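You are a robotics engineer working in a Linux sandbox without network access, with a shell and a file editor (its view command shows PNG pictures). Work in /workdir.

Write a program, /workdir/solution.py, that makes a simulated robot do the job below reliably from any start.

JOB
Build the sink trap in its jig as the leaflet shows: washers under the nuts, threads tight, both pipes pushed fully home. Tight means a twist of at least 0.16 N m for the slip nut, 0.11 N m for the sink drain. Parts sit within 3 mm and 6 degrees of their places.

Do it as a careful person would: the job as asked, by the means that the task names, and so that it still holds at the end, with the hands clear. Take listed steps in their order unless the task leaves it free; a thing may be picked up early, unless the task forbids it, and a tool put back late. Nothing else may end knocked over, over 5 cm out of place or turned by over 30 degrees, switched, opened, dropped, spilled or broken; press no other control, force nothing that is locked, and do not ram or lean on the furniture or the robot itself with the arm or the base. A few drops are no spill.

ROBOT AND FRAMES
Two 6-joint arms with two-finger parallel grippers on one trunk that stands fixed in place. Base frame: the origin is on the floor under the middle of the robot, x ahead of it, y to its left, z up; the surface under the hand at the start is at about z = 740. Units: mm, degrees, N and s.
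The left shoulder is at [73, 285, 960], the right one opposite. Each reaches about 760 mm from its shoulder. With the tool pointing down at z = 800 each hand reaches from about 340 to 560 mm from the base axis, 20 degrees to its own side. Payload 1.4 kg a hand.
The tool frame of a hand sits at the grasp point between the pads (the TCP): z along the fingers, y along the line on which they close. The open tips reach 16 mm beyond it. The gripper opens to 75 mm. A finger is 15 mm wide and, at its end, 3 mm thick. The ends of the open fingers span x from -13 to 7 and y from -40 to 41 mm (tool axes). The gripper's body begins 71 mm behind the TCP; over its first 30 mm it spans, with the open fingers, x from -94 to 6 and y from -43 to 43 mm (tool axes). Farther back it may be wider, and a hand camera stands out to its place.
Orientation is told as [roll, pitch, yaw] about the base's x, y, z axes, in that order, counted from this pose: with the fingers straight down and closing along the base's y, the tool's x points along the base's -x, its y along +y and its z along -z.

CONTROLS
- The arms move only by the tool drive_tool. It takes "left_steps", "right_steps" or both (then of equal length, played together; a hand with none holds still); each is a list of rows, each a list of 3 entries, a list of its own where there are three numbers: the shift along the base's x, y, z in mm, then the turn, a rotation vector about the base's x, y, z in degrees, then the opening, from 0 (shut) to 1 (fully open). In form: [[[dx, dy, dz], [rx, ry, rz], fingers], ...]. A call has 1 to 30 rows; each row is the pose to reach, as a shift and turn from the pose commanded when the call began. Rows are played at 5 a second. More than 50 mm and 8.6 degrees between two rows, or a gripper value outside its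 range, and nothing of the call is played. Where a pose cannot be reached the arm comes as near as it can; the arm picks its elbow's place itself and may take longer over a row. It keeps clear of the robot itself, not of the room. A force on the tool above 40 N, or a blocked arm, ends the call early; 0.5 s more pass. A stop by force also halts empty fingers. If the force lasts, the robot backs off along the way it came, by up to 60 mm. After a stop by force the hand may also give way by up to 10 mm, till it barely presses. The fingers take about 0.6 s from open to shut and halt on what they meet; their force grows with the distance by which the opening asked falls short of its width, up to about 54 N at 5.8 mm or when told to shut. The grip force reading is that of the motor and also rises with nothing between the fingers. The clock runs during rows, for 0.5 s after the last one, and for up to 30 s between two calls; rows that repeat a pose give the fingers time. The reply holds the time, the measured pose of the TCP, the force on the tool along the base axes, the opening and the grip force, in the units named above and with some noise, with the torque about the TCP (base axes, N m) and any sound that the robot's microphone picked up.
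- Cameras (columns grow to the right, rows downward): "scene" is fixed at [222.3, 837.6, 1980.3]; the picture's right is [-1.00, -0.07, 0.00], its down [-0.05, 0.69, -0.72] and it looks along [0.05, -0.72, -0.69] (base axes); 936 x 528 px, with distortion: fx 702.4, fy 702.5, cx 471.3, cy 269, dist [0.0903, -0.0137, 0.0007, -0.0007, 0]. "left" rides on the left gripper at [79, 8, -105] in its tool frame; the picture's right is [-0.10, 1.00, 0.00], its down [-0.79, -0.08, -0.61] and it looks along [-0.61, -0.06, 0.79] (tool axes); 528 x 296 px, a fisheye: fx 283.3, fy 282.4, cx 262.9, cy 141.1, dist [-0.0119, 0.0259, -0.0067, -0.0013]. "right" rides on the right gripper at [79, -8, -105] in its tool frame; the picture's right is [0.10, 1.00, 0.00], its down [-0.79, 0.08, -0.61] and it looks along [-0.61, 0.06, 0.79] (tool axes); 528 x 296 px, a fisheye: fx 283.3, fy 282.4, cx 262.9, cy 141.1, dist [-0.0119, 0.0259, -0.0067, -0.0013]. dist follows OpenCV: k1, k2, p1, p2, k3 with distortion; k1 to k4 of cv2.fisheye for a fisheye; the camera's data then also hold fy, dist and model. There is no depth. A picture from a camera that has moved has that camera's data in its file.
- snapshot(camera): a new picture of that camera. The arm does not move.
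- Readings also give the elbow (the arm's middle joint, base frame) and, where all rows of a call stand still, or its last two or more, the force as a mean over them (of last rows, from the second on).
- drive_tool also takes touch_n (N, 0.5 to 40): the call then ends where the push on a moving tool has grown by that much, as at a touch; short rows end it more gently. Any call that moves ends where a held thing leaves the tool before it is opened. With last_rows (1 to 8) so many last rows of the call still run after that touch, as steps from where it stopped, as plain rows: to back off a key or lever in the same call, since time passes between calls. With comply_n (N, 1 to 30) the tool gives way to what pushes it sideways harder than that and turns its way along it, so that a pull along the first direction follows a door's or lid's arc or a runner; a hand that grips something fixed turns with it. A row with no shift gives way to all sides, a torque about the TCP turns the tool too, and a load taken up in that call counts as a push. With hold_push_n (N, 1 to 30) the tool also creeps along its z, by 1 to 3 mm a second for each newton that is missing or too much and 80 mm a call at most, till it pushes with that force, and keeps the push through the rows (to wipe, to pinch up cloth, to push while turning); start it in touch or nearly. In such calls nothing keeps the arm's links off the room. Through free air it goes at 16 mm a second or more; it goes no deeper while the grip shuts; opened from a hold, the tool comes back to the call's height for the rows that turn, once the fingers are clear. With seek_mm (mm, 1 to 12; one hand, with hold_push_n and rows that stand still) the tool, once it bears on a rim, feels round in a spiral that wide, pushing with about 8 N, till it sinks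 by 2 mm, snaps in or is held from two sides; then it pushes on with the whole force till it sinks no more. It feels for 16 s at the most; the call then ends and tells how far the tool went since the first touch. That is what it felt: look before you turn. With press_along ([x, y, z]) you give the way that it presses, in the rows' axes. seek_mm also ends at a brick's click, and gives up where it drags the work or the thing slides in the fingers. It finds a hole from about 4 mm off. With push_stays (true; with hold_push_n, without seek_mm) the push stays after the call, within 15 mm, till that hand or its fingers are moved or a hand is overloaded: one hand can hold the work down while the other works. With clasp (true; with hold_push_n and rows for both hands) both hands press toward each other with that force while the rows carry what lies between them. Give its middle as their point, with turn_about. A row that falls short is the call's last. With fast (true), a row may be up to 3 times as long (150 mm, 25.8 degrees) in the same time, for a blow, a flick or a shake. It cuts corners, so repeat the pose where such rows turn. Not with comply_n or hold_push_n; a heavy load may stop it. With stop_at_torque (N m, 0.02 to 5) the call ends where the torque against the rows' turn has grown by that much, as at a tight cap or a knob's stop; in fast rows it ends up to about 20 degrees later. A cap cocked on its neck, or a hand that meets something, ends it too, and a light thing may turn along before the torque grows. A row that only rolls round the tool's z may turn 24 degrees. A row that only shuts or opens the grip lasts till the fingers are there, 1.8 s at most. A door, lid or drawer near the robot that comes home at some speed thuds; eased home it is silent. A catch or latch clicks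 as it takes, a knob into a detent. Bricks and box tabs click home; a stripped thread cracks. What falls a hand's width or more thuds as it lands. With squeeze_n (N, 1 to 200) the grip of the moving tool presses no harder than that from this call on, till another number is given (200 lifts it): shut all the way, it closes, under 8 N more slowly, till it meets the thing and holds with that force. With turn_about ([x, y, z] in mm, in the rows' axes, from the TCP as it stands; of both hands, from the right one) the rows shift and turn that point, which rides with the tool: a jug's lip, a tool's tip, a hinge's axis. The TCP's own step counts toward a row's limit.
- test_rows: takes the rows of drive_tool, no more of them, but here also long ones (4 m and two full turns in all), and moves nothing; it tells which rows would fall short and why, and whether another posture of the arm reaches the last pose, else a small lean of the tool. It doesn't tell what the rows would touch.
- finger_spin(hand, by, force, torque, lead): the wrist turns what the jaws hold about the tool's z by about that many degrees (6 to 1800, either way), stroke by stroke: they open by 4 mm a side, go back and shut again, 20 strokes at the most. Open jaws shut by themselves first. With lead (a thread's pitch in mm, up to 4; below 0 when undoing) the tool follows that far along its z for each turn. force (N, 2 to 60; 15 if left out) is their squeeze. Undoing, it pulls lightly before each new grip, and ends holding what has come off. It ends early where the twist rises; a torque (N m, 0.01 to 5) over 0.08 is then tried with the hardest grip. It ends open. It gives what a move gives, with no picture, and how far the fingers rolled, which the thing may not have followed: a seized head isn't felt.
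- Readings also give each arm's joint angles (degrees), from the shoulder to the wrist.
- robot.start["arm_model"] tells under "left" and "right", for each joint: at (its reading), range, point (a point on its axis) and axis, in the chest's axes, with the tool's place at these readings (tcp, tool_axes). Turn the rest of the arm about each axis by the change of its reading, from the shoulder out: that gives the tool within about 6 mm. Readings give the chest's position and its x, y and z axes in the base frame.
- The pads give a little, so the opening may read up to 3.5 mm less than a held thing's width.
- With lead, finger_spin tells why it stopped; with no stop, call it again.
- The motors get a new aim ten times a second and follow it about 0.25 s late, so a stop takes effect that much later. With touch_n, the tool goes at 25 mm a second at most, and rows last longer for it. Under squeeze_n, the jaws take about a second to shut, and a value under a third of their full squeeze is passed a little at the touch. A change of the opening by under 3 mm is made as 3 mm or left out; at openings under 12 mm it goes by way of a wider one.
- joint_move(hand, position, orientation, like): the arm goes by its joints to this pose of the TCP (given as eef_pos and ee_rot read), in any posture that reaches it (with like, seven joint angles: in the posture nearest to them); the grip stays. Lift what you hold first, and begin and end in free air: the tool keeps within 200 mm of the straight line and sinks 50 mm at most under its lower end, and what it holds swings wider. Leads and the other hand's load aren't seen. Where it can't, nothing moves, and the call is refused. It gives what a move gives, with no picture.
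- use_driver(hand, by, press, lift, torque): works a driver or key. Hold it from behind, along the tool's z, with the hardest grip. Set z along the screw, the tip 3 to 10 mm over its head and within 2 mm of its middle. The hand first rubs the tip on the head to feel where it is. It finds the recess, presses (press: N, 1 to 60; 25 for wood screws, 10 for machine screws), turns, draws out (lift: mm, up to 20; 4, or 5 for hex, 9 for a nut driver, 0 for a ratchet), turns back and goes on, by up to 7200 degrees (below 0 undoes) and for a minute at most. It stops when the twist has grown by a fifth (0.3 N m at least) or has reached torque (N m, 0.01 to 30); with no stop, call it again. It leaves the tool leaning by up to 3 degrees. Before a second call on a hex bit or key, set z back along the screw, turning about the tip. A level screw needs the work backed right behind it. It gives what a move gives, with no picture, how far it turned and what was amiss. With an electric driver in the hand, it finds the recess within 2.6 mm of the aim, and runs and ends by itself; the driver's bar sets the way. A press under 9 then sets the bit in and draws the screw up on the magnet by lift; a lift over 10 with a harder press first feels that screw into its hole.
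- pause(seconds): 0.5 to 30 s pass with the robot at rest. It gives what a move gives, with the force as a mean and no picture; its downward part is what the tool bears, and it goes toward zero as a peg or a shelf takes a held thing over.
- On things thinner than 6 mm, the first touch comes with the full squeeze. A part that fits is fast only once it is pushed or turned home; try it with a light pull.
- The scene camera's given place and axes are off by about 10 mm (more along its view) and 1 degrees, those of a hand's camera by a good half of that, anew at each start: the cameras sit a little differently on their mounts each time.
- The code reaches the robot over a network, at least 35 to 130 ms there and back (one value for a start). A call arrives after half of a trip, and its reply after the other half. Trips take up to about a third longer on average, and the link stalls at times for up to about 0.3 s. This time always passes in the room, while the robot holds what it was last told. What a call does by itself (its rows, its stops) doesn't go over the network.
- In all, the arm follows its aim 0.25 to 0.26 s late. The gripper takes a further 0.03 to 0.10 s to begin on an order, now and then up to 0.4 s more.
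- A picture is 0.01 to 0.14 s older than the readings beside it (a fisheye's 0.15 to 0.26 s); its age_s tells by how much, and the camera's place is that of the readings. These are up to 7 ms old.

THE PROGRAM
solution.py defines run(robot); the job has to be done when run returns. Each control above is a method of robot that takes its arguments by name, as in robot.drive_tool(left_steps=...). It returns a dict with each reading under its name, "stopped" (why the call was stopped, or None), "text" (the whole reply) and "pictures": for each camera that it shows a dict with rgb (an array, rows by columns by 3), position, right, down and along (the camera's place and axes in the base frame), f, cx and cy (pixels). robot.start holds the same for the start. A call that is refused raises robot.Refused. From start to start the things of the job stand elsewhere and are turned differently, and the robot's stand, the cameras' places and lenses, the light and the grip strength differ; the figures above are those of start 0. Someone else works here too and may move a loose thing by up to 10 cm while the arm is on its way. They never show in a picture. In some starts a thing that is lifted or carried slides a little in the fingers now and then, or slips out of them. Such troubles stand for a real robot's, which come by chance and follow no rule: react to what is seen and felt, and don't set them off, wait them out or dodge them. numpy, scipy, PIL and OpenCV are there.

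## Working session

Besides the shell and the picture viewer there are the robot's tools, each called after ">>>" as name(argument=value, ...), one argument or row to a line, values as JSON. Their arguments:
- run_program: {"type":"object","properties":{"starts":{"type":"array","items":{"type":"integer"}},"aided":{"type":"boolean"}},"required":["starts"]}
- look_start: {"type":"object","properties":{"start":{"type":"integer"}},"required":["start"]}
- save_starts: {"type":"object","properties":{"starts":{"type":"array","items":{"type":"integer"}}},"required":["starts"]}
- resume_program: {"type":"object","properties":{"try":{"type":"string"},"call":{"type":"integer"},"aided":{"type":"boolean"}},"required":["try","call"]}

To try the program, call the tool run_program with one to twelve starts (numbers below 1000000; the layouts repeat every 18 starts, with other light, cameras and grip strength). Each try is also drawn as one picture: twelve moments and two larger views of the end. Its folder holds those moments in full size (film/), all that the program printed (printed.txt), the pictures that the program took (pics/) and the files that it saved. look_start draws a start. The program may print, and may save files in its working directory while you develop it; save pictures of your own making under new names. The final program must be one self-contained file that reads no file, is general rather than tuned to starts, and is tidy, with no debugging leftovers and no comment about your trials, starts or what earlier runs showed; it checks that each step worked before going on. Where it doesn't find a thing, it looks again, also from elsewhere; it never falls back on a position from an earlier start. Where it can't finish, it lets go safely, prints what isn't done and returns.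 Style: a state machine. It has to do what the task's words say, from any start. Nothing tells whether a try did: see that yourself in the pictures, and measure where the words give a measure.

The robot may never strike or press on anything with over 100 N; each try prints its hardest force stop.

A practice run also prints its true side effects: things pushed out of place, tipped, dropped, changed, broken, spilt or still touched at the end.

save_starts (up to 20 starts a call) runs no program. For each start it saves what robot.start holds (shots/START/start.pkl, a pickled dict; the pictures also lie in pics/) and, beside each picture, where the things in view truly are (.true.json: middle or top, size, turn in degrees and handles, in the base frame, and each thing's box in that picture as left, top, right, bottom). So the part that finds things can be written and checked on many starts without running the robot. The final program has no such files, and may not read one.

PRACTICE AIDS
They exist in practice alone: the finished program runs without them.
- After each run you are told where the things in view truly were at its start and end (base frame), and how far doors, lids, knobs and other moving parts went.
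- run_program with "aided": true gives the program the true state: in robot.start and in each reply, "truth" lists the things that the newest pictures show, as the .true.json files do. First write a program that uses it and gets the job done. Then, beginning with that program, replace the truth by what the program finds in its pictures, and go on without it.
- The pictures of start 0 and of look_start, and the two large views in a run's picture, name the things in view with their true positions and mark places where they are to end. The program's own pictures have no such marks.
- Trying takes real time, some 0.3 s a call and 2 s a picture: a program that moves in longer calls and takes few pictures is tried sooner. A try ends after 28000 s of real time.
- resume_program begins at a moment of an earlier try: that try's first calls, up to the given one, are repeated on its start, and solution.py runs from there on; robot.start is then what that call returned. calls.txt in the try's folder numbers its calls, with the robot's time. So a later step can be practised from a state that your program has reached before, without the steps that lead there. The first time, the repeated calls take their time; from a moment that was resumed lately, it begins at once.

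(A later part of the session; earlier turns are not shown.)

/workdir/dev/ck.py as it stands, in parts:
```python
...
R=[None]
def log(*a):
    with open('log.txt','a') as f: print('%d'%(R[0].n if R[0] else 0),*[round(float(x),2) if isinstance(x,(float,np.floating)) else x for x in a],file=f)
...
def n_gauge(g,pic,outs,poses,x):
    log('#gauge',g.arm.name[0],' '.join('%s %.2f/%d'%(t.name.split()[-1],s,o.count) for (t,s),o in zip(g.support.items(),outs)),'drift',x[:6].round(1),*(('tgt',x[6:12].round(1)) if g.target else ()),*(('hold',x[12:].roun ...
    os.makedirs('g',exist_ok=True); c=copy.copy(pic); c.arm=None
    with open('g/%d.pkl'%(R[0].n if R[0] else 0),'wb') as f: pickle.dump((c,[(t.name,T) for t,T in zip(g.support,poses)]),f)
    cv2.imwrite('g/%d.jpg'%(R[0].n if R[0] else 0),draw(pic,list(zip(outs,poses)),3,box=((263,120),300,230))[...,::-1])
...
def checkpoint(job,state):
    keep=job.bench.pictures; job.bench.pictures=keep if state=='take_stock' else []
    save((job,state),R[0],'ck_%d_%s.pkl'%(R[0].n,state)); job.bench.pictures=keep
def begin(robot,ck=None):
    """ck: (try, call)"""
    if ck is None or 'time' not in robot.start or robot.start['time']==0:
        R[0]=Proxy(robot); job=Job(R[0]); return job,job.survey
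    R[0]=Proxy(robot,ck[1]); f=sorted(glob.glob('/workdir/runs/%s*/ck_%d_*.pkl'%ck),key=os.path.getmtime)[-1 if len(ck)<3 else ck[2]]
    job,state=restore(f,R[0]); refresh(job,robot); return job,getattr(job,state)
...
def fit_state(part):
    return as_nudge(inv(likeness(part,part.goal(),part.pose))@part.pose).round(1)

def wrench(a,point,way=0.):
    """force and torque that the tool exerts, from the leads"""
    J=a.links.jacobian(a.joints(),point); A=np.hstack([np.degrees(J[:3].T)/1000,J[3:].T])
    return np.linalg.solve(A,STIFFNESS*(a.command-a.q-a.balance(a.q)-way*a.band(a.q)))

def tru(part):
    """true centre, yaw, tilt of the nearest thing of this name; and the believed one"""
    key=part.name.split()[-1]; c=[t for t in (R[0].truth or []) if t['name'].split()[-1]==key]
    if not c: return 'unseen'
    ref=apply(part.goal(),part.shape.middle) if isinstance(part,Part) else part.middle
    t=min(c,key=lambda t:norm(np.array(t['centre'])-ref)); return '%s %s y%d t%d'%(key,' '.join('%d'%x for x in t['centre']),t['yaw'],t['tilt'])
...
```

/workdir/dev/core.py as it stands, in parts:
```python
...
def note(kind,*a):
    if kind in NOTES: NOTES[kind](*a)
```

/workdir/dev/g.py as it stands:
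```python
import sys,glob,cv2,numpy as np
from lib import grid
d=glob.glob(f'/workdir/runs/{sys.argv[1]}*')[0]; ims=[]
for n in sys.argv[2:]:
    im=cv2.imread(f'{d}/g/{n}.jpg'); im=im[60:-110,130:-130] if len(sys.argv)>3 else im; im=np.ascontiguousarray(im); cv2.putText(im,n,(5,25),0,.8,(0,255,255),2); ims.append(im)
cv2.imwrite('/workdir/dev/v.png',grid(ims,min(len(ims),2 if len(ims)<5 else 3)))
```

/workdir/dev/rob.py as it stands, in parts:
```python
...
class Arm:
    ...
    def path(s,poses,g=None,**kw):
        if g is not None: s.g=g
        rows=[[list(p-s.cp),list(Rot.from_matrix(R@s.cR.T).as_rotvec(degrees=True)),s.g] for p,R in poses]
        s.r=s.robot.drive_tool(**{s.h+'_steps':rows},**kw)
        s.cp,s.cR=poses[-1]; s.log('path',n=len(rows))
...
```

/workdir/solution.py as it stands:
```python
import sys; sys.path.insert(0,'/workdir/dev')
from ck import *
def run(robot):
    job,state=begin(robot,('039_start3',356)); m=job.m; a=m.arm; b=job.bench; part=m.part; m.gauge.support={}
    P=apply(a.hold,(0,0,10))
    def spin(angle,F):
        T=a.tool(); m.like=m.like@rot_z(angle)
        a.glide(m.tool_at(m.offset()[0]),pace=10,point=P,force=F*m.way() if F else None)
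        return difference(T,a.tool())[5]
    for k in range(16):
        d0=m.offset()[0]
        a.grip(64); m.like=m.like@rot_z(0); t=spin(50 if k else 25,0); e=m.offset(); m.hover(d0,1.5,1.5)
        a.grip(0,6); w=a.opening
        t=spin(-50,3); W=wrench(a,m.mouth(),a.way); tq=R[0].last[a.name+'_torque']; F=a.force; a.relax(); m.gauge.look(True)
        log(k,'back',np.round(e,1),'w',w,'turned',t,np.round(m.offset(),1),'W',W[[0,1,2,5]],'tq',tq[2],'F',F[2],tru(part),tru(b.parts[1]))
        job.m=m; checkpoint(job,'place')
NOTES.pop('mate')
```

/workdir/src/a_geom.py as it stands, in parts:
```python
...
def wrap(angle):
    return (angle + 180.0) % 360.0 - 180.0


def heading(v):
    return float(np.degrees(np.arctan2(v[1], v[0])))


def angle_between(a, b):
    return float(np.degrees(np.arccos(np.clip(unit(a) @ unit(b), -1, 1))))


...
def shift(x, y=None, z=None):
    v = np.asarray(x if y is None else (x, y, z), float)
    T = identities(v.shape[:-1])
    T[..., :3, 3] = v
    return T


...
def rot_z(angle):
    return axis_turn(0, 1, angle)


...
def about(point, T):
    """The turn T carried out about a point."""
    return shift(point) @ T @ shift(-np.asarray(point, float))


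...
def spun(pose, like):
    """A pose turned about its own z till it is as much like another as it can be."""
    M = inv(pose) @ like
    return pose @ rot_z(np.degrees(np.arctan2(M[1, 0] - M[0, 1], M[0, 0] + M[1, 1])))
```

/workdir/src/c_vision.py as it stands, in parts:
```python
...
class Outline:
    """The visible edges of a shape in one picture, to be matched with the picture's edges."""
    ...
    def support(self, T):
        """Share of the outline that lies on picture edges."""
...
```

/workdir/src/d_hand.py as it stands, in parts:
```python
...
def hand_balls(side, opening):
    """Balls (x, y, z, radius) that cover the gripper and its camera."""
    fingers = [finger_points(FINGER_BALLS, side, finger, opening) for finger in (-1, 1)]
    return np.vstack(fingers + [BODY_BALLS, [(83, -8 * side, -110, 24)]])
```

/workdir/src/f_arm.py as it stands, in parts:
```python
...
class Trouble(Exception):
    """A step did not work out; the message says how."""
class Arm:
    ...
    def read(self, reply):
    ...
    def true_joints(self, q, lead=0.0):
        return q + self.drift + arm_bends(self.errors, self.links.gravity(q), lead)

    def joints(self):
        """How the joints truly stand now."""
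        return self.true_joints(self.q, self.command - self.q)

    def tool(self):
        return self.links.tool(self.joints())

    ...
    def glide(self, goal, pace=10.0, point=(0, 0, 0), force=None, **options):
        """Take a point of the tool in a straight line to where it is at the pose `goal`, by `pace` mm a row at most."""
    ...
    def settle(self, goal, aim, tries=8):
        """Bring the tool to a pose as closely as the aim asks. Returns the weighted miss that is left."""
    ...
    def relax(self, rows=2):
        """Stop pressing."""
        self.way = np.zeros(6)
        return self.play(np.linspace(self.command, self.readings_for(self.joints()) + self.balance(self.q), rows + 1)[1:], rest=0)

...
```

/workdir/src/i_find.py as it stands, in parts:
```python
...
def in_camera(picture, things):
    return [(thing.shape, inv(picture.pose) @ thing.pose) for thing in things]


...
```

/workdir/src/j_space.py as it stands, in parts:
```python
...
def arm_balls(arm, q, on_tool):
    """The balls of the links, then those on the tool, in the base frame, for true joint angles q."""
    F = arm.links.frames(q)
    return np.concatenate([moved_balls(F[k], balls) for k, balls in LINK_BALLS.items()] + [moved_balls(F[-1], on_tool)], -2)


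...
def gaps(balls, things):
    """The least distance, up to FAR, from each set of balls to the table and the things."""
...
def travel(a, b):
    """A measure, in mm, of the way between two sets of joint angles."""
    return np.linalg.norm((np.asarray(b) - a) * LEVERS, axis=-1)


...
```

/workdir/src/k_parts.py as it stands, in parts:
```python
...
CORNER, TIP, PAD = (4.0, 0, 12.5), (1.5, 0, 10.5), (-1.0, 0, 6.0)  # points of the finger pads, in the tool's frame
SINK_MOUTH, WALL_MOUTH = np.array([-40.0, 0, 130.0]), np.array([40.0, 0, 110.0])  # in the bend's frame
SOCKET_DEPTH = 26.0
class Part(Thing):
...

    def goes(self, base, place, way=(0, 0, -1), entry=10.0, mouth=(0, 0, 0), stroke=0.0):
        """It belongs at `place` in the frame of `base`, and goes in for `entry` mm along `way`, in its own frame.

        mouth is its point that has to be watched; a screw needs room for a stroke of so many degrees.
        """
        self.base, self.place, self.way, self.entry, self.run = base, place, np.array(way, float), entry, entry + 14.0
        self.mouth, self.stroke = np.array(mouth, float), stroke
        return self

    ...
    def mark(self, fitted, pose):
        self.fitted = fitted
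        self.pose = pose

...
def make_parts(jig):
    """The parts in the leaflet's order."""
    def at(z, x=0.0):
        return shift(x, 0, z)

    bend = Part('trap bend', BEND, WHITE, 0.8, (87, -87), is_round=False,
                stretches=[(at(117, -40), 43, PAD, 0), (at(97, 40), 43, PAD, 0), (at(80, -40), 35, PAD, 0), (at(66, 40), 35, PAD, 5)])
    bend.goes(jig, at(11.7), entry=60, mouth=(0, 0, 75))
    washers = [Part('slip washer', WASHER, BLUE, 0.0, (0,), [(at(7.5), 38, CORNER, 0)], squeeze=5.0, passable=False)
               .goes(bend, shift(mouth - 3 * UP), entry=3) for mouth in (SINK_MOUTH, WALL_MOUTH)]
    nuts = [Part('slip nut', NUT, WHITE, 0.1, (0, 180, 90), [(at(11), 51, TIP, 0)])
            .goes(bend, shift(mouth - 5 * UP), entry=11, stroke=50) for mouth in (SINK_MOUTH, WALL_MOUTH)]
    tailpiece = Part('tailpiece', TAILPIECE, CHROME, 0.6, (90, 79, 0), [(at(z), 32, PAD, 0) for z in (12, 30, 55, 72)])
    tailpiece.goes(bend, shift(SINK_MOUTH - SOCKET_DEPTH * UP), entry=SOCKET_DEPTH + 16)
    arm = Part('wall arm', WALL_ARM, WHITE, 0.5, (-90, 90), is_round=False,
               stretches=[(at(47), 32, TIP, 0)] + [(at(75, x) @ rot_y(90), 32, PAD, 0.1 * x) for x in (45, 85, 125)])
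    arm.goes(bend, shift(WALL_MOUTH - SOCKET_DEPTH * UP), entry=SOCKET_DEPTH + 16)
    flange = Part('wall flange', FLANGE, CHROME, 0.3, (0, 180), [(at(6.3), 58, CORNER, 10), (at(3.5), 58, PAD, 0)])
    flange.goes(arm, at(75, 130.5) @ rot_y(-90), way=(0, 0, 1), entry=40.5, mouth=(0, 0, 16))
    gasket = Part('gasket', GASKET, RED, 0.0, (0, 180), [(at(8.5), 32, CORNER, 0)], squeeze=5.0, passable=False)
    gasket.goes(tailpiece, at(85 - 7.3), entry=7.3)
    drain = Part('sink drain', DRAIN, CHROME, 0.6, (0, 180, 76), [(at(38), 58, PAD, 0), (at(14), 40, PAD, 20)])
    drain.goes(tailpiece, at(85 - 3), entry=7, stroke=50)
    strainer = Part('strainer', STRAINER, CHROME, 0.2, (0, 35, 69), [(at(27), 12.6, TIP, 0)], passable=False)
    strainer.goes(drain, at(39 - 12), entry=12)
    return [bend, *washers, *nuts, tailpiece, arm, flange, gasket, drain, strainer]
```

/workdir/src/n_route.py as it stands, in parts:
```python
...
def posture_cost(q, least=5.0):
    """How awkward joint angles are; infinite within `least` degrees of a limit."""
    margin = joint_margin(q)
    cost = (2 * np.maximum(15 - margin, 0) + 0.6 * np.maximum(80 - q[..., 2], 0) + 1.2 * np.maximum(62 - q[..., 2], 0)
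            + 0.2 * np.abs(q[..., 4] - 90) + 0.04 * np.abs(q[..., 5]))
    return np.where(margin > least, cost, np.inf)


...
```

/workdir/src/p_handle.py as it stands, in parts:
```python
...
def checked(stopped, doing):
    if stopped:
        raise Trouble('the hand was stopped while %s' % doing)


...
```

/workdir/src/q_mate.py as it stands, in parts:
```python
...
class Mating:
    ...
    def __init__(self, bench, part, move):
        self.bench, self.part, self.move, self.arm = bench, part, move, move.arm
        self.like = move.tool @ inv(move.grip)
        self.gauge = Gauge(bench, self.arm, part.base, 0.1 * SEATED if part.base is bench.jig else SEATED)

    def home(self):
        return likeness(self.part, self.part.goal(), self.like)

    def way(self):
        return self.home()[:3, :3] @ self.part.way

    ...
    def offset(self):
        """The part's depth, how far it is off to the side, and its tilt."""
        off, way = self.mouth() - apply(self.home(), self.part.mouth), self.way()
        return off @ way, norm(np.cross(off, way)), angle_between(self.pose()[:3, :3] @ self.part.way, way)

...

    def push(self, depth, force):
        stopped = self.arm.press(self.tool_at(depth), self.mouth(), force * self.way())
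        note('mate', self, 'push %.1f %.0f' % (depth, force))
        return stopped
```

>>> resume_program(
  try="039_start3",
  call=356,
  aided=true,
)

```text
start 3: the program crashed; ended at 635 s after 0 calls; force stops 0; side effects: tr nut1 is still touched; picture: runs/040_start3/film.png
truly, at the start (base frame, mm): trap bend middle [462.0, 214.0, 760.0], turned -86.0 degrees; slip washer middle [400.0, -109.0, 767.0], turned -110.0 degrees; slip washer middle [375.0, -175.0, 767.0], turned -110.0 degrees; wall flange middle [515.0, 473.0, 748.0], turned 51.0 degrees; tailpiece gasket middle [351.0, -241.0, 767.0], turned -110.0 degrees; drain strainer middle [650.0, -163.0, 757.0], turned -48.0 degrees; slip nut middle [326.0, 272.0, 750.0], turned 149.0 degrees; slip nut middle [370.0, 443.0, 750.0], turned 153.0 degrees; chrome tailpiece middle [613.0, -283.0, 756.0], turned 68.0 degrees; wall arm middle [467.0, -449.0, 756.0], turned -23.0 degrees; sink drain middle [591.0, 356.0, 759.0], turned -114.0 degrees; peg board middle [407.0, -192.0, 757.0], turned -110.0 degrees
truly, at the end (base frame, mm): trap bend middle [511.0, 25.0, 817.0], turned -90.0 degrees; slip washer middle [512.0, -13.0, 864.0], turned -88.0 degrees; slip washer middle [511.0, 69.0, 883.0], turned -55.0 degrees; wall flange middle [515.0, 473.0, 748.0], turned 51.0 degrees; tailpiece gasket middle [351.0, -241.0, 767.0], turned -110.0 degrees; drain strainer middle [650.0, -163.0, 757.0], turned -48.0 degrees; slip nut middle [326.0, 272.0, 750.0], turned 149.0 degrees; slip nut middle [513.0, 68.0, 886.0], turned 110.0 degrees; chrome tailpiece middle [613.0, -283.0, 756.0], turned 68.0 degrees; wall arm middle [467.0, -449.0, 756.0], turned -23.0 degrees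; sink drain middle [591.0, 356.0, 759.0], turned -114.0 degrees; trap leaflet middle [768.0, 150.0, 873.0], turned -90.0 degrees; peg board middle [406.0, -192.0, 757.0], turned -110.0 degrees
Traceback (most recent call last):
  File "solution.py", line 4, in run
    job,state=begin(robot,('039_start3',356)); m=job.m; a=m.arm; b=job.bench; part=m.part; m.gauge.support={}
              ~~~~~^^^^^^^^^^^^^^^^^^^^^^^^^^
  File "/workdir/dev/ck.py", line 46, in begin
    R[0]=Proxy(robot,ck[1]); f=sorted(glob.glob('/workdir/runs/%s*/ck_%d_*.pkl'%ck),key=os.path.getmtime)[-1 if len(ck)<3 else ck[2]]
                               ~~~~~~~~~~~~~~~~~~~~~~~~~~~~~~~~~~~~~~~~~~~~~~~~~~~~~~~~~~~~~~~~~~~~~~~~~~^^^^^^^^^^^^^^^^^^^^^^^^^^^^
IndexError: list index out of range
```

```bash
cd /workdir/runs; d=$(ls -d 0* | tail -1); echo $d; grep -v "#\|STATE\|spotted\|closed\|glide" $d/log.txt | cut -c1-200; cat $d/printed.txt | tail
```

```text
040_start3
  File "<frozen runpy>", line 88, in _run_code
  File "solution.py", line 4, in run
    job,state=begin(robot,('039_start3',356)); m=job.m; a=m.arm; b=job.bench; part=m.part; m.gauge.support={}
              ~~~~~^^^^^^^^^^^^^^^^^^^^^^^^^^
  File "/workdir/dev/ck.py", line 46, in begin
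    R[0]=Proxy(robot,ck[1]); f=sorted(glob.glob('/workdir/runs/%s*/ck_%d_*.pkl'%ck),key=os.path.getmtime)[-1 if len(ck)<3 else ck[2]]
                               ~~~~~~~~~~~~~~~~~~~~~~~~~~~~~~~~~~~~~~~~~~~~~~~~~~~~~~~~~~~~~~~~~~~~~~~~~~^^^^^^^^^^^^^^^^^^^^^^^^^^^^
IndexError: list index out of rangegrep: 040_start3/log.txt: No such file or directory
```

```bash
cd /workdir; ls runs/039_start3/ck_35*; sed -i "s/('039_start3',356)/('039_start3',357)/" solution.py
cat > dev/last.sh <<'E'
#!/bin/bash
# usage: last.sh [exclude-pattern] [run]
cd /workdir/runs; n=${2:-$(ls -d [0-9]* | tail -1 | cut -c1-3)}; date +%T
for d in ${n}_*; do echo "== $d"; grep -v "#\|STATE${1:+\|$1}" $d/log.txt | cut -c1-${W:-190} | tail -${N:-70}; tail -4 $d/printed.txt | cut -c1-200; ls -t $d | grep ^ck_ | head -1; done
E
chmod +x dev/last.sh
```

```text
runs/039_start3/ck_357_place.pkl
```

>>> resume_program(
  try="039_start3",
  call=357,
  aided=true,
)

```text
start 3: the program crashed; ended at 815 s after 93 calls; force stops 0; side effects: none; picture: runs/041_start3/film.png
truly, at the start (base frame, mm): trap bend middle [462.0, 214.0, 760.0], turned -86.0 degrees; slip washer middle [400.0, -109.0, 767.0], turned -110.0 degrees; slip washer middle [375.0, -175.0, 767.0], turned -110.0 degrees; wall flange middle [515.0, 473.0, 748.0], turned 51.0 degrees; tailpiece gasket middle [351.0, -241.0, 767.0], turned -110.0 degrees; drain strainer middle [650.0, -163.0, 757.0], turned -48.0 degrees; slip nut middle [326.0, 272.0, 750.0], turned 149.0 degrees; slip nut middle [370.0, 443.0, 750.0], turned 153.0 degrees; chrome tailpiece middle [613.0, -283.0, 756.0], turned 68.0 degrees; wall arm middle [467.0, -449.0, 756.0], turned -23.0 degrees; sink drain middle [591.0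, 356.0, 759.0], turned -114.0 degrees; peg board middle [407.0, -192.0, 757.0], turned -110.0 degrees
truly, at the end (base frame, mm): trap bend middle [510.0, 25.0, 817.0], turned -90.0 degrees; slip washer middle [508.0, -11.0, 866.0], turned -90.0 degrees; slip washer middle [508.0, 71.0, 881.0], turned -60.0 degrees; wall flange middle [515.0, 473.0, 748.0], turned 51.0 degrees; tailpiece gasket middle [351.0, -241.0, 767.0], turned -110.0 degrees; drain strainer middle [650.0, -163.0, 757.0], turned -48.0 degrees; slip nut middle [326.0, 272.0, 750.0], turned 149.0 degrees; slip nut middle [508.0, 70.0, 880.0], turned -71.0 degrees; chrome tailpiece middle [613.0, -283.0, 756.0], turned 68.0 degrees; wall arm middle [467.0, -449.0, 756.0], turned -23.0 degrees; sink drain middle [591.0, 356.0, 759.0], turned -114.0 degrees; trap leaflet middle [768.0, 150.0, 873.0], turned -90.0 degrees; peg board middle [406.0, -192.0, 757.0], turned -110.0 degrees
Traceback (most recent call last):
  File "solution.py", line 12, in run
    a.grip(64); m.like=m.like@rot_z(0); t=spin(50 if k else 25,0); e=m.offset(); m.hover(d0,1.5,1.5)
                                          ~~~~^^^^^^^^^^^^^^^^^^^
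  File "solution.py", line 8, in spin
    a.glide(m.tool_at(m.offset()[0]),pace=10,point=P,force=F*m.way() if F else None)
    ~~~~~~~^^^^^^^^^^^^^^^^^^^^^^^^^^^^^^^^^^^^^^^^^^^^^^^^^^^^^^^^^^^^^^^^^^^^^^^^^
  File "/workdir/src/f_arm.py", line 162, in glide
    raise Trouble('the %s arm cannot reach that far' % self.name)
core.Trouble: the left arm cannot reach that far
```

```bash
/workdir/dev/last.sh
```

```text
15:02:25
== 041_start3
368 0 back [1.6 1.9 0.1] w 51.1 turned -47.64 [0.3 0.2 1.4] W [-4.1   1.36 -3.73  0.15] tq 0.06 F 1.5 nut 511 68 885 y63 t3 washer 510 70 882 y-55 t14
376 1 back [1.3 2.9 0.1] w 51.1 turned -48.45 [1.  0.7 1.7] W [ 3.84 -1.98 -0.94 -0.24] tq 0.08 F 1.3 nut 511 70 884 y14 t4 washer 510 71 881 y-56 t13
384 2 back [1.7 2.2 0. ] w 50.7 turned -49.6 [1.4 0.6 1.8] W [ 2.49 -1.04 -1.21 -0.2 ] tq 0.08 F 1.4 nut 510 70 883 y-36 t4 washer 509 71 881 y-56 t11
391 3 back [2.  3.1 0.1] w 51.1 turned -50.1 [1.2 0.1 1.5] W [-3.13  1.3  -3.32  0.07] tq 0.1 F 2.5 nut 510 70 882 y-86 t5 washer 509 71 880 y-57 t10
399 4 back [3.8 3.7 0.1] w 51.5 turned -50.04 [1.2 0.2 1.5] W [-0.8  -0.19 -2.56 -0.02] tq 0.11 F 2.1 nut 509 70 882 y-136 t4 washer 508 71 881 y-57 t8
406 5 back [2.3 3.3 0.2] w 51.1 turned -48.81 [1.4 0.2 1.6] W [-2.28  1.06 -3.03  0.02] tq 0.06 F 2.5 nut 508 70 882 y176 t5 washer 507 71 881 y-57 t6
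415 6 back [3.9 1.6 0.2] w 50.3 turned -51.2 [1.1 0.8 1.6] W [ 1.74 -0.36 -1.79 -0.1 ] tq 0.09 F 2.0 nut 508 70 881 y124 t5 washer 507 71 881 y-58 t5
423 7 back [1.8 2.6 0.2] w 50.7 turned -49.85 [2.  0.2 1.9] W [ 0.13  0.13 -2.19 -0.07] tq 0.05 F 3.5 nut 508 70 881 y74 t5 washer 507 71 880 y-58 t4
429 8 back [2.7 1.  0.2] w 51.1 turned -49.1 [2.5 0.4 2. ] W [-6.32  3.23 -4.49  0.1 ] tq 0.11 F 1.6 nut 508 70 881 y26 t5 washer 508 71 880 y-59 t3
435 9 back [3.1 0.6 0.3] w 50.7 turned -49.32 [3.1 0.7 2.1] W [ 6.76 -2.98  0.04 -0.21] tq 0.1 F 3.9 nut 508 70 880 y-23 t5 washer 508 71 880 y-60 t2
449 10 back [4.4 2.1 0. ] w 48.8 turned -50.69 [-3.   5.3  1.6] W [-507.58  238.83 -203.39   10.24] tq 0.07 F 2.7 nut 508 70 880 y-71 t5 washer 508 71 880 y-60 t2
    ~~~~~~~^^^^^^^^^^^^^^^^^^^^^^^^^^^^^^^^^^^^^^^^^^^^^^^^^^^^^^^^^^^^^^^^^^^^^^^^^
  File "/workdir/src/f_arm.py", line 162, in glide
    raise Trouble('the %s arm cannot reach that far' % self.name)
core.Trouble: the left arm cannot reach that far
ck_449_place.pkl
```

```bash
cd /workdir/dev; grep "#" ../runs/041_start3/log.txt | cut -c1-200; python g.py 041 368 399 435 449
```

```text
368 #gauge l jig 0.94/325 washer 0.04/52 washer 0.78/46 bend 0.90/188 nut 0.88/234 drift [ 0.1  0.  -0.1 -0.1 -0.   0.1] tgt [ 0.3 -0.4 -0.  -0.9 -0.7 -0.4] hold [ 1.7  0.  -0.4 -0.1 -2.9  0. ]
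376 #gauge l jig 0.93/334 washer 0.09/57 washer 0.83/46 bend 0.89/175 nut 0.85/237 drift [-0.1  0.  -0.   0.   0.1 -0. ] tgt [ 0.3 -0.7  0.1 -0.9 -0.4 -0. ] hold [ 1.4  0.1  0.1  0.2 -2.6 -0.1]
384 #gauge l jig 0.93/353 washer 0.12/60 washer 0.91/43 bend 0.91/153 nut 0.86/235 drift [ 0.1 -0.  -0.   0.  -0.   0. ] tgt [ 0.6 -0.5 -0.  -0.4 -0.7 -0. ] hold [ 1.4  0.1 -1.2 -0.1 -2.6  0. ]
391 #gauge l jig 0.95/373 washer 0.16/64 washer 0.95/40 bend 0.90/153 nut 0.82/237 drift [-0.2  0.  -0.   0.   0.1 -0.1] tgt [ 0.5 -0.5 -0.  -0.2 -0.3 -0.1] hold [ 0.6  0.  -1.3  0.  -2.   0. ]
399 #gauge l jig 0.96/380 washer 0.17/66 washer 0.93/40 bend 0.88/154 nut 0.82/239 drift [ 0.1 -0.   0.  -0.  -0.1 -0. ] tgt [ 0.4 -0.5 -0.2 -0.1 -0.3 -0. ] hold [ 1.1  0.1 -0.6 -0.2 -1.7  0.1]
406 #gauge l jig 0.96/386 washer 0.32/69 washer 0.95/40 bend 0.88/153 nut 0.82/243 drift [0.  0.  0.  0.1 0.1 0. ] tgt [ 0.5 -0.4 -0.2 -0.2 -0.6  0.2] hold [ 1.6 -0.  -2.1 -0.2 -2.  -0. ]
415 #gauge l jig 0.96/392 washer 0.45/73 washer 0.90/41 bend 0.83/151 nut 0.82/244 drift [-0.  0. -0. -0.  0.  0.] tgt [ 0.3 -0.2 -0.2  0.  -0.1 -0.1] hold [ 1.2 -0.  -0.  -0.2 -1.5 -0. ]
423 #gauge l jig 0.94/395 washer 0.55/76 washer 0.88/43 bend 0.82/157 nut 0.84/251 drift [-0.1 -0.   0.   0.   0.  -0. ] tgt [ 0.1 -0.2 -0.  -0.1 -0.1  0. ] hold [ 1.7  0.2 -0.  -0.5 -1.7  0.4]
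429 #gauge l jig 0.92/404 washer 0.57/77 washer 0.92/39 bend 0.88/152 nut 0.83/253 drift [ 0.  0.  0. -0. -0.  0.] tgt [-0.   0.2  0.1  0.1  0.1  0. ] hold [ 0.5  0.  -1.9 -0.1 -1.7  0. ]
435 #gauge l jig 0.91/421 washer 0.73/78 washer 0.90/39 bend 0.87/144 nut 0.85/260 drift [ 0.1 -0.   0.  -0.   0.   0. ] tgt [-0.   0.3  0.2  0.2  0.1 -0. ] hold [ 1.1 -0.1 -1.9 -0.3 -1.6 -0.1]
449 #gauge l jig 0.89/385 washer 0.71/59 washer 0.92/52 bend 0.73/192 nut 0.33/266 drift [0.  0.  0.1 0.4 0.1 0.1] tgt [ 0.1  0.3 -0.1  0.2  0.   0.2] hold [-0.5  0.  -0.2  0.  -0.7  0. ]
```

View /workdir/dev/v.png

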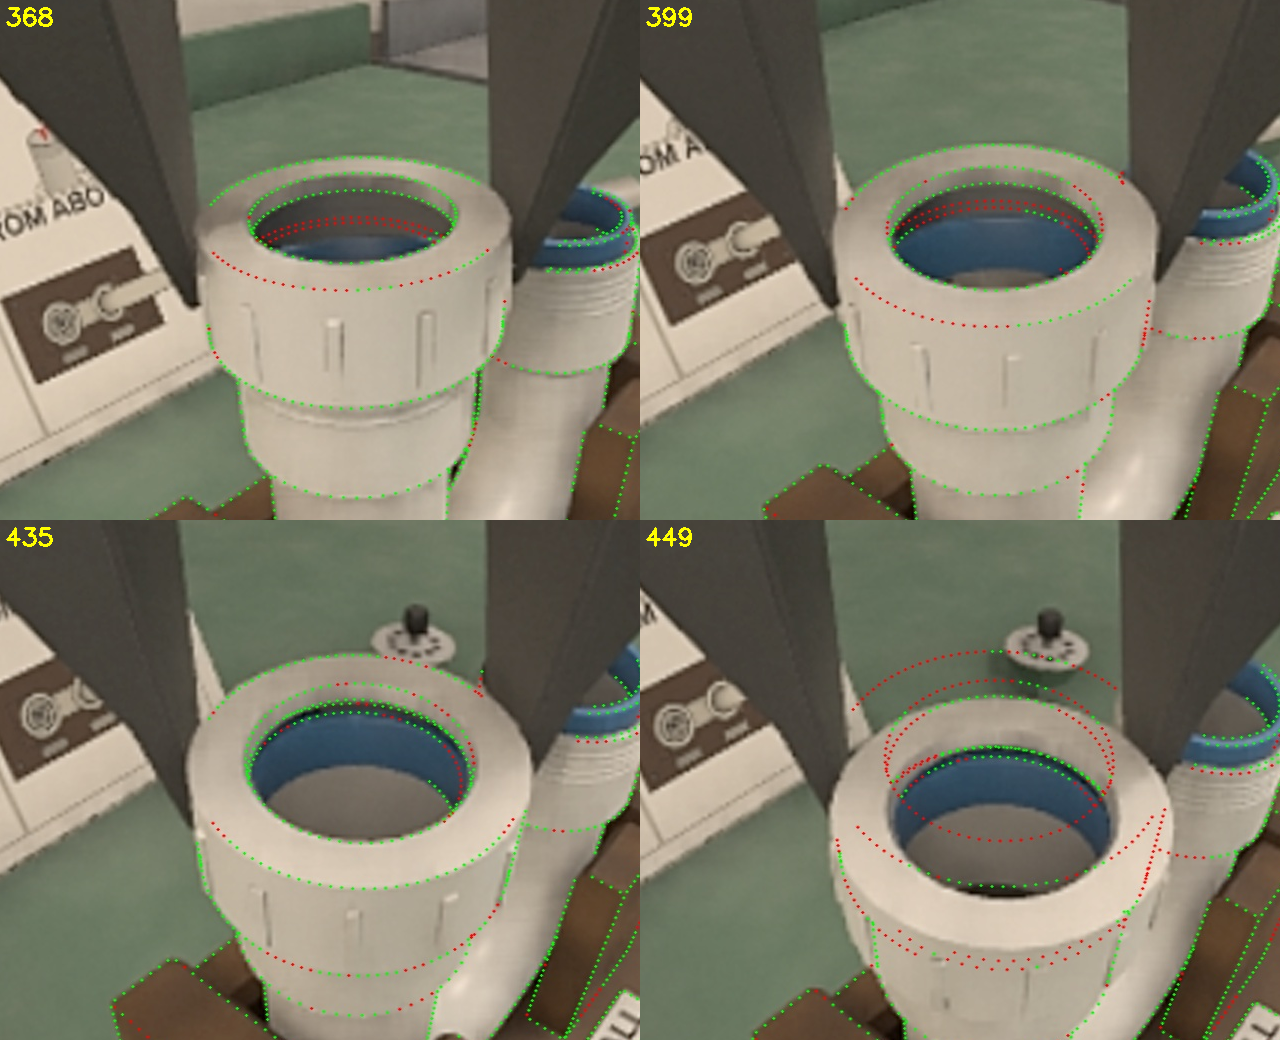

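```bash
cd /workdir; cat > src/o_gauge.py <<'E'


# ---------------------------------------------------------------- watching a hand at work

LOOSE = np.array([4.0, 4.0, 1.0, 2.0, 2.0, 3.0])  # doubts about a pose: shift, then turn
DROPPED = np.array([1.5, 1.5, 2.5, 4.0, 4.0, 1.5])
HANDED = np.array([4.0, 4.0, 4.0, 2.0, 2.0, 2.0])
GRIPPED = np.array([1.5, 0.3, 1.5, 0.7, 3.0, 0.7])


class Gauge:
    """Follows, picture by picture, how a hand and the part in it stand toward a target.

    It corrects the arm's joint angles, the pose of the part in the hand, and those of the target and all it sits on.
    """
    DRIFT = np.array([0.2, 0.25, 0.25, 0.5, 0.5, 0.5])

    def __init__(self, bench, arm, target=None, doubt=None):
        self.bench, self.arm, self.target = bench, arm, target
        self.doubts = {arm.held: GRIPPED} if arm.held else {}
        while isinstance(target, Part):
            self.doubts[target] = doubt if target is self.target and doubt is not None else target.play
            target = target.base if target.fitted else None
        self.first_doubt = np.diag(np.concatenate([self.DRIFT, *self.doubts.values()]) ** 2)
        self.doubt, self.support = self.first_doubt, {}

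    def watched(self):
        standing = [self.bench.jig] + [part for part in self.bench.parts if part.fitted]
        return list(dict.fromkeys((standing if self.target in standing else []) + list(self.doubts)))

    def pose_of(self, thing, nudges):
        """A thing's pose once the nudges are made; a held thing's is in the tool's frame."""
        T = nudges.get(thing, IDENTITY)
        if thing is self.arm.held:
            return T @ self.arm.hold
        if isinstance(thing, Part) and thing.fitted:
            return self.pose_of(thing.base, nudges) @ thing.local @ about(thing.pivot, T)
        return about(thing.middle, T) @ thing.pose

    def look(self, touched=False):
        """Take a picture and learn from it. Returns the share of each thing's outline that it bears out."""
        arm, watched = self.arm, self.watched()
        picture = self.bench.look(arm)
        q = arm.true_joints(picture.q, picture.lead)
        screens = in_camera(picture, self.bench.screens(arm, *watched))

        def nudges_of(x):
            return dict(zip(self.doubts, map(nudge, x[6:].reshape(-1, 6))))

        def poses_of(x):
            into, nudges = inv(arm.links.tool(q + x[:6]) @ arm.seat), nudges_of(x)
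            return [(inv(arm.seat) if thing is arm.held else into) @ self.pose_of(thing, nudges) for thing in watched]

        def outlines_at(x):
            placed = [(thing.shape, T) for thing, T in zip(watched, poses_of(x))]
            return [Outline(picture, *one, screens + [other for other in placed if other is not one]) for one in placed]

        def attempt(outlines, reaches, forgetting):
            prior = np.linalg.inv(self.doubt + forgetting * self.first_doubt)
            x, _ = fit(poses_of, outlines, prior, reaches)
            outlines = outlines_at(x)
            x, information = fit(poses_of, outlines, prior, (2, 2), x)
            return {thing: outline.support(T) for thing, outline, T in zip(watched, outlines, poses_of(x))}, x, information, outlines

        def merit(support, x, information, outlines):
            weights = [np.sqrt(outline.count) * (1.0 if thing in self.doubts else 0.5) + 1e-6 for thing, outline in zip(watched, outlines)]
            return np.average(list(support.values()), weights=weights)

        first = outlines_at(np.zeros(len(self.doubt)))
        attempts = [attempt(first, (4, 3), 0.6 if touched else 0.06)]
        if any(attempts[0][0][thing] < 0.88 * self.support.get(thing, 1.0) for thing in (self.target, arm.held) if thing):
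            attempts += [attempt(first, reaches, 1.0) for reaches in ((7, 5, 3), (12, 9, 6, 4))]
        self.support, x, information, outlines = attempts[np.argmax([merit(*one) - 0.03 * k for k, one in enumerate(attempts)])]
        note('gauge', self, picture, outlines, poses_of(x), x)
        self.doubt, arm.drift = np.linalg.inv(information), arm.drift + x[:6]
        for thing, pose in reversed([(thing, self.pose_of(thing, nudges_of(x))) for thing in self.doubts]):
            if thing is arm.held:
                arm.hold = pose
            else:
                thing.pose = pose
        return self.support
E
python - <<'E'
p='/workdir/src/k_parts.py'; s=open(p).read()
s=s.replace('''    def goes(self, base, place, way=(0, 0, -1), entry=10.0, mouth=(0, 0, 0), stroke=0.0):
        """It belongs at `place` in the frame of `base`, and goes in for `entry` mm along `way`, in its own frame.

        mouth is its point that has to be watched; a screw needs room for a stroke of so many degrees.
        """''','''    def goes(self, base, place, way=(0, 0, -1), entry=10.0, mouth=(0, 0, 0), stroke=0.0, play=(0.2, 0.2, 0.8, 0.4, 0.4, 0.5), pivot=0.0):
        """It belongs at `place` in the frame of `base`, and goes in for `entry` mm along `way`, in its own frame.

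        mouth is its point that has to be watched; a screw needs room for a stroke of so many degrees.
        Once fitted it may still shift, and turn about a pivot at this height, by about `play`.
        """''')
s=s.replace("        self.mouth, self.stroke = np.array(mouth, float), stroke\n","        self.mouth, self.stroke, self.play, self.pivot = np.array(mouth, float), stroke, np.array(play), pivot * UP\n")
s=s.replace("entry=60, mouth=(0, 0, 75))","entry=60, mouth=(0, 0, 75), play=(0.5, 0.5, 0.3, 1.0, 1.8, 0.6), pivot=57.5)")
s=s.replace("shift(SINK_MOUTH - SOCKET_DEPTH * UP), entry=SOCKET_DEPTH + 16)","shift(SINK_MOUTH - SOCKET_DEPTH * UP), entry=SOCKET_DEPTH + 9, play=(0.2, 0.2, 0.5, 0.7, 0.7, 0.5), pivot=20)")
s=s.replace("shift(WALL_MOUTH - SOCKET_DEPTH * UP), entry=SOCKET_DEPTH + 16)","shift(WALL_MOUTH - SOCKET_DEPTH * UP), entry=SOCKET_DEPTH + 9, play=(0.2, 0.2, 0.5, 0.7, 0.7, 1.5), pivot=20)")
s=s.replace("shift(mouth - 5 * UP), entry=11, stroke=50)","shift(mouth - 11 * UP), entry=17, stroke=50)")
open(p,'w').write(s)
p='/workdir/src/q_mate.py'; s=open(p).read()
s=s.replace("Gauge(bench, self.arm, part.base, 0.1 * SEATED if part.base is bench.jig else SEATED)","Gauge(bench, self.arm, part.base)")
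s=s[:s.index("    def push(self, depth, force):")].rstrip()+'\n'
s+='''

class Screwing:
    """A hand that turns a part down its thread, stroke by stroke. Spins are degrees about the part's axis."""
    PLAY = 13.0

    def __init__(self, bench, part, arm):
        self.bench, self.part, self.arm = bench, part, arm
        self.gauge = Gauge(bench, arm, part)
        self.grip, self.width, self.first, self.last = self.best_stroke()

    def best_stroke(self):
        """The grip, its width, and the spins between which the hand turns with the most ease."""
        arm, part, spins, options = self.arm, self.part, np.arange(0.0, 360.0, 10.0), []
        obstacles = self.bench.obstacles(arm, part, as_parked=True)
        for grip, width, cost in zip(part.grips, part.widths, part.grip_costs):
            Q = arm.links.joints(part.pose @ rot_z(spins) @ grip)
            costs = posture_cost(Q, 8) + cost + 0.02 * travel(arm.q, Q) + 0.3 * angle_between(grip[:3, 2], -UP)
            reached = np.isfinite(costs)
            if reached.any():
                room = gaps(arm_balls(arm, Q[reached], hand_balls(arm.side, width + self.PLAY)), obstacles)
                costs[reached] += np.where(room > 2.5, 4 * np.maximum(7 - room, 0), np.inf)
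            for steps in (3, 5, 7, 9):
                worst = np.max([np.roll(costs, k) for k in range(steps + 1)], 0) + 300 / steps
                options.append((worst.min(), grip, width, spins[np.argmin(worst)], spins[np.argmin(worst)] - 10 * steps))
        cost, *stroke = min(options, key=lambda option: option[0])
        note('log', 'stroke', cost, angle_between(stroke[0][:3, 2], -UP), *stroke[1:])
        if np.isinf(cost):
            raise Trouble('there is no room to turn the ' + part.name)
        return stroke

    def tool_at(self, spin):
        return self.part.pose @ rot_z(spin) @ self.grip

    def spin(self):
        M = inv(self.part.pose) @ spun(self.part.pose, self.arm.tool() @ inv(self.grip))
        return self.first + wrap(heading(M[:3, 0]) - self.first + 40) - 40

    def swing_to(self, spin, force=None, pace=11.0):
        hub = inv(self.grip)[:3, 3]
        checked(self.arm.glide(self.tool_at(spin), pace, hub, force), 'turning the ' + self.part.name)

    def take_hold(self, spin, squeeze):
        arm = self.arm
        arm.grip(self.width + self.PLAY)
        self.swing_to(spin, pace=15.0)
        self.gauge.look(True)
        arm.settle(self.tool_at(spin), Aim(PAD, across=2.5, along=2.0, tilt=3.0, spin=10.0), tries=5)
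        arm.grip(0.0, squeeze)
        if not self.width - 7 < arm.opening < self.width + 4:
            raise Trouble('the fingers did not close on the ' + self.part.name)

    def depth(self):
        return -(inv(self.part.place) @ self.part.local)[2, 3]
'''
open(p,'w').write(s)
p='/workdir/dev/ck.py'; s=open(p).read()
s=s.replace("""'drift',x[:6].round(1),*(('tgt',x[6:12].round(1)) if g.target else ()),*(('hold',x[12:].round(1)) if g.arm.held else ()))""","""'drift',x[:6].round(1),*[w for t,v in zip(g.doubts,x[6:].reshape(-1,6)) for w in (t.name.split()[-1],v.round(1))])""")
open(p,'w').write(s)
E
cat > solution.py <<'E'
import sys; sys.path.insert(0,'/workdir/dev')
from ck import *
def run(robot):
    job,state=begin(robot,('039_start3',357)); m=job.m; a=m.arm; b=job.bench; part=m.part
    part.mark(True,shift(m.offset()[0]*m.way())@m.home()); a.held=None
    s=Screwing(b,part,a)
    for k in range(13):
        s.take_hold(s.first,6); w=a.opening; s0=s.spin(); d=s.depth(); t0=R[0].last[a.name+'_torque'][2]; tr=tru(part),tru(b.parts[1]),tru(b.parts[0])[-3:]
        s.swing_to(s.last,-3*UP); tq=R[0].last[a.name+'_torque']; F=a.force; W=wrench(a,part.pose[:3,3],a.way); a.relax()
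        log(k,'d',d,*tr,'bend',fit_state(b.parts[0])[3:5],'w',w,'turned',s.spin()-s0,'lag',s.spin()-s.last,'W',W[5],'tq',t0,tq[2],'F',F[2],'t',R[0].last['time'])
        job.s=s; checkpoint(job,'place')
E
```

```text
(no output)
```

>>> resume_program(
  try="039_start3",
  call=357,
  aided=true,
)

```text
start 3: the program ran to its end; ended at 866 s after 97 calls; force stops 0; side effects: tr nut1 is still touched; picture: runs/042_start3/film.png
truly, at the start (base frame, mm): trap bend middle [462.0, 214.0, 760.0], turned -86.0 degrees; slip washer middle [400.0, -109.0, 767.0], turned -110.0 degrees; slip washer middle [375.0, -175.0, 767.0], turned -110.0 degrees; wall flange middle [515.0, 473.0, 748.0], turned 51.0 degrees; tailpiece gasket middle [351.0, -241.0, 767.0], turned -110.0 degrees; drain strainer middle [650.0, -163.0, 757.0], turned -48.0 degrees; slip nut middle [326.0, 272.0, 750.0], turned 149.0 degrees; slip nut middle [370.0, 443.0, 750.0], turned 153.0 degrees; chrome tailpiece middle [613.0, -283.0, 756.0], turned 68.0 degrees; wall arm middle [467.0, -449.0, 756.0], turned -23.0 degrees; sink drain middle [591.0, 356.0, 759.0], turned -114.0 degrees; peg board middle [407.0, -192.0, 757.0], turned -110.0 degrees
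truly, at the end (base frame, mm): trap bend middle [510.0, 25.0, 817.0], turned -91.0 degrees; slip washer middle [509.0, -11.0, 866.0], turned -92.0 degrees; slip washer middle [511.0, 70.0, 880.0], turned -60.0 degrees; wall flange middle [515.0, 473.0, 748.0], turned 51.0 degrees; tailpiece gasket middle [351.0, -241.0, 767.0], turned -110.0 degrees; drain strainer middle [650.0, -163.0, 757.0], turned -48.0 degrees; slip nut middle [326.0, 272.0, 750.0], turned 149.0 degrees; slip nut middle [511.0, 69.0, 878.0], turned -70.0 degrees; chrome tailpiece middle [613.0, -283.0, 756.0], turned 68.0 degrees; wall arm middle [467.0, -449.0, 756.0], turned -23.0 degrees; sink drain middle [591.0, 356.0, 759.0], turned -114.0 degrees; trap leaflet middle [768.0, 150.0, 873.0], turned -90.0 degrees; peg board middle [406.0, -192.0, 757.0], turned -110.0 degrees
```

```bash
/workdir/dev/last.sh
```

```text
15:16:15
== 042_start3
357 stroke 56.79 37.5 51 150.0 60.0
365 0 d -6.36 nut 512 67 886 y110 t2 washer 512 -14 864 y-88 t2  t2 bend [-1.1 -1.9] w 51.5 turned -90.69 lag 0.4 W -0.14 tq -0.01 0.09 F 2.3 t 653.1
372 1 d -5.66 nut 511 69 884 y20 t4 washer 510 -12 865 y-88 t4  t4 bend [-0.  -3.2] w 51.5 turned -90.76 lag 0.47 W 0.07 tq -0.03 0.11 F 1.0 t 670.6
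378 2 d -5.09 nut 510 70 883 y-70 t4 washer 509 71 881 y-56 t10  t4 bend [ 0.6 -4. ] w 51.5 turned -89.82 lag 0.63 W -0.72 tq -0.05 0.07 F 2.2 t 687.1
384 3 d -4.5 nut 509 70 882 y-160 t4 washer 508 71 881 y-56 t7  t4 bend [ 1.3 -4.2] w 51.5 turned -89.58 lag 0.43 W -0.01 tq -0.04 0.05 F 1.9 t 703.3
391 4 d -3.92 nut 508 70 882 y110 t5 washer 507 71 881 y-57 t5  t5 bend [ 1.8 -4.3] w 51.5 turned -89.7 lag 0.51 W -0.06 tq 0.04 0.09 F 1.3 t 720.5
398 5 d -3.23 nut 508 70 881 y20 t5 washer 507 71 881 y-58 t3  t5 bend [ 2.  -4.3] w 51.5 turned -89.07 lag 0.85 W -0.27 tq 0.01 0.11 F 1.2 t 737.6
405 6 d -2.56 nut 508 70 880 y-68 t4 washer 508 70 881 y-59 t2  t4 bend [ 2.  -4.1] w 51.5 turned -88.55 lag 0.84 W -0.54 tq 0.03 0.06 F 1.1 t 755.0
416 7 d -1.89 nut 508 69 880 y-156 t4 washer 508 69 880 y-60 t4  t4 bend [ 2.  -3.9] w 51.1 turned -87.66 lag 0.87 W -0.67 tq 0.02 0.07 F 1.9 t 776.4
426 8 d -1.31 nut 508 69 879 y117 t4 washer 508 70 880 y-60 t4  t4 bend [ 2.1 -3.8] w 50.7 turned -89.43 lag 0.49 W -0.2 tq 0.04 0.09 F 1.5 t 797.0
434 9 d -0.67 nut 508 69 879 y29 t4 washer 508 69 880 y-60 t4  t4 bend [ 2.  -3.6] w 50.3 turned -87.16 lag 1.3 W -0.37 tq -0.01 0.25 F 2.2 t 815.4
441 10 d -0.0 nut 508 69 878 y-57 t4 washer 508 69 880 y-60 t4  t4 bend [ 2.  -3.6] w 50.7 turned -87.93 lag 1.71 W -0.34 tq 0.01 0.15 F 1.0 t 832.6
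447 11 d 0.05 nut 508 69 878 y-69 t4 washer 508 70 880 y-60 t4  t4 bend [ 1.9 -3.7] w 51.5 turned -88.34 lag 1.79 W -0.29 tq 0.02 0.14 F 1.4 t 848.4
454 12 d 0.02 nut 508 70 878 y-70 t5 washer 508 70 880 y-60 t4  t4 bend [ 1.5 -3.7] w 51.5 turned -87.41 lag 2.43 W -0.39 tq 0.03 0.23 F 1.5 t 865.9
ck_454_place.pkl
```

```bash
cd /workdir; cat > solution.py <<'E'
import sys; sys.path.insert(0,'/workdir/dev')
from ck import *
def run(robot):
    job,state=begin(robot,('042_start3',454)); s=job.s; a=s.arm; b=job.bench; part=s.part
    for S in (8,10,13,16,20,26,34,45,200):
        s.take_hold(120,S); w=a.opening; s0=s.spin(); d=s.depth(); t0=R[0].last[a.name+'_torque'][2]; tr=tru(part),tru(b.parts[0])[-8:]; out=[]
        for sp in (112,104,96):
            s.swing_to(sp,-2*UP,pace=5); out+=['|',s.spin()-sp,R[0].last[a.name+'_torque'][2]]
        gf=R[0].last[a.name+'_grip_force']; a.relax()
        log(S,'d',d,*tr,'w',w,'gf',gf,'tq0',t0,*out,a.force.round(0))
    s.take_hold(120,5); log(s.depth(),tru(part)); log(R[0].last['text'][-300:])
E
```

```text
(no output)
```

>>> resume_program(
  try="042_start3",
  call=454,
  aided=true,
)

```text
start 3: the program ran to its end; ended at 1015 s after 87 calls; force stops 0; side effects: tr nut1 is still touched; picture: runs/043_start3/film.png
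truly, at the start (base frame, mm): trap bend middle [462.0, 214.0, 760.0], turned -86.0 degrees; slip washer middle [400.0, -109.0, 767.0], turned -110.0 degrees; slip washer middle [375.0, -175.0, 767.0], turned -110.0 degrees; wall flange middle [515.0, 473.0, 748.0], turned 51.0 degrees; tailpiece gasket middle [351.0, -241.0, 767.0], turned -110.0 degrees; drain strainer middle [650.0, -163.0, 757.0], turned -48.0 degrees; slip nut middle [326.0, 272.0, 750.0], turned 149.0 degrees; slip nut middle [370.0, 443.0, 750.0], turned 153.0 degrees; chrome tailpiece middle [613.0, -283.0, 756.0], turned 68.0 degrees; wall arm middle [467.0, -449.0, 756.0], turned -23.0 degrees; sink drain middle [591.0, 356.0, 759.0], turned -114.0 degrees; peg board middle [407.0, -192.0, 757.0], turned -110.0 degrees
truly, at the end (base frame, mm): trap bend middle [510.0, 25.0, 817.0], turned -91.0 degrees; slip washer middle [509.0, -10.0, 868.0], turned -88.0 degrees; slip washer middle [510.0, 72.0, 878.0], turned -60.0 degrees; wall flange middle [515.0, 473.0, 748.0], turned 51.0 degrees; tailpiece gasket middle [351.0, -241.0, 767.0], turned -110.0 degrees; drain strainer middle [650.0, -163.0, 757.0], turned -48.0 degrees; slip nut middle [326.0, 272.0, 750.0], turned 149.0 degrees; slip nut middle [510.0, 72.0, 877.0], turned -70.0 degrees; chrome tailpiece middle [613.0, -283.0, 756.0], turned 68.0 degrees; wall arm middle [467.0, -449.0, 756.0], turned -23.0 degrees; sink drain middle [591.0, 356.0, 759.0], turned -114.0 degrees; trap leaflet middle [768.0, 150.0, 873.0], turned -90.0 degrees; peg board middle [406.0, -192.0, 757.0], turned -110.0 degrees
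```

```bash
/workdir/dev/last.sh "^right\|^chest"
```

```text
15:36:49
== 043_start3
464 8 d 0.14 nut 511 69 878 y-70 t4  y-90 t4 w 51.1 gf 6.7 tq0 -0.03 | 1.58 0.34 | 1.47 0.41 | 1.22 0.13 [-2.  1.  1.]
474 10 d 0.24 nut 511 70 878 y-70 t4  y-91 t4 w 50.7 gf 9.6 tq0 -0.01 | 2.49 0.53 | 2.27 0.45 | 1.47 0.26 [-0.  0.  1.]
483 13 d 0.33 nut 510 70 878 y-70 t4  y-91 t4 w 50.7 gf 11.0 tq0 0.02 | 2.54 0.55 | 2.06 0.43 | 1.46 0.28 [-0.  1.  0.]
492 16 d 0.38 nut 511 70 878 y-70 t5  y-91 t4 w 50.7 gf 14.3 tq0 0.05 | 3.11 0.62 | 3.11 0.64 | 2.26 0.39 [ 2. -1.  0.]
501 20 d 0.43 nut 510 70 877 y-70 t5  y-91 t5 w 50.7 gf 18.0 tq0 -0.01 | 3.59 0.7 | 3.36 0.75 | 1.81 0.4 [-1. -0. -0.]
510 26 d 0.47 nut 510 70 877 y-70 t5  y-91 t5 w 50.3 gf 25.6 tq0 0.01 | 4.08 0.84 | 3.97 0.77 | 2.51 0.4 [ 1. -1.  2.]
518 34 d 0.44 nut 510 70 877 y-70 t5  y-91 t5 w 50.3 gf 32.6 tq0 -0.08 | 4.88 1.06 | 5.08 0.96 | 4.16 0.74 [-1.  0.  2.]
527 45 d 0.46 nut 511 71 877 y-70 t5  y-90 t5 w 50.3 gf 41.1 tq0 0.03 | 5.41 1.22 | 6.4 1.31 | 4.55 0.89 [ 1. -2.  0.]
536 200 d 0.45 nut 510 71 877 y-70 t6  y-91 t6 w 50.3 gf 59.2 tq0 0.07 | 5.58 1.33 | 10.29 2.12 | 7.77 1.54 [ 2. -2.  2.]
541 0.49 nut 510 72 877 y-70 t7
541 per_width: 64.7
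left joints allow a turn about the tool's z of: [140.0, -100.0]
```

```bash
cd /workdir/dev; cat find1.py | head -40; cat truth.py | head -30; ls -la cache3.pkl
```

```text
from ck import *
from truth import *
def report(b,s):
    A=np.array([(u['centre'][:2],p.middle[:2]) for p in b.parts[:1]+b.parts[4:5] for u in TRUTH[s] if u['name']==p.name and p.pose is not None],float); M=cv2.estimateAffinePartial2D(A[:,0].copy(),A[:,1].copy())[0]; o=[]
    for p in [b.board]+b.parts:
        n=p.name.split()[-1][:3]; U=[u for u in TRUTH[s] if u['name']==p.name]
        if p.pose is None: o.append(n+' MISSING'); continue
        if not U: continue
        u=min(U,key=lambda u:norm(M@np.append(u['centre'][:2],1)-p.middle[:2])); d=norm(M@np.append(u['centre'][:2],1)-p.middle[:2]); t=angle_between(p.pose[:3,2],UP)
        o.append('%s %.2f'%(n,p.score)+(' OFF%d'%d if d>(32 if n in('arm','boa') else 12) else '')+(' z%+d'%(p.middle[2]-u['centre'][2]) if abs(p.middle[2]-u['centre'][2])>5 and n!='boa' else '')+(' t%d/%d'%(t,u['tilt']) if min(abs(t-u['tilt']),abs(180-t-u['tilt']) if n=='tai' else 999)>5 else ''))
    print(s,' '.join(o))
if __name__=='__main__':
  for s in map(int,sys.argv[1:]):
    b=restore(sorted(glob.glob(f'../runs/0??_start{s}/bench.pkl'))[-1]); t=time.time(); P=b.calibrated_pictures()
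    b.pegs.pose=b.board.pose=None; b.parts=mk()
    b.identify([b.board],P); b.pegs.pose=b.board.pose
    b.identify(b.parts[:5],P); b.identify(b.parts[5:],P); report(b,s); print('  time',round(time.time()-t))
import json,os,glob
TRUTH={}
for s in os.listdir('/workdir/shots'):
    for f in glob.glob(f'/workdir/shots/{s}/pics/*.true.json'):
        for t in json.load(open(f))['things']:
            L=TRUTH.setdefault(int(s)%18,[])
            if not any(u['name']==t['name'] and sum(abs(a-b) for a,b in zip(u['centre'],t['centre']))<8 for u in L): L.append(t)
-rw-r--r-- 1 agent agent 960 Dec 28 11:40 cache3.pkl
```

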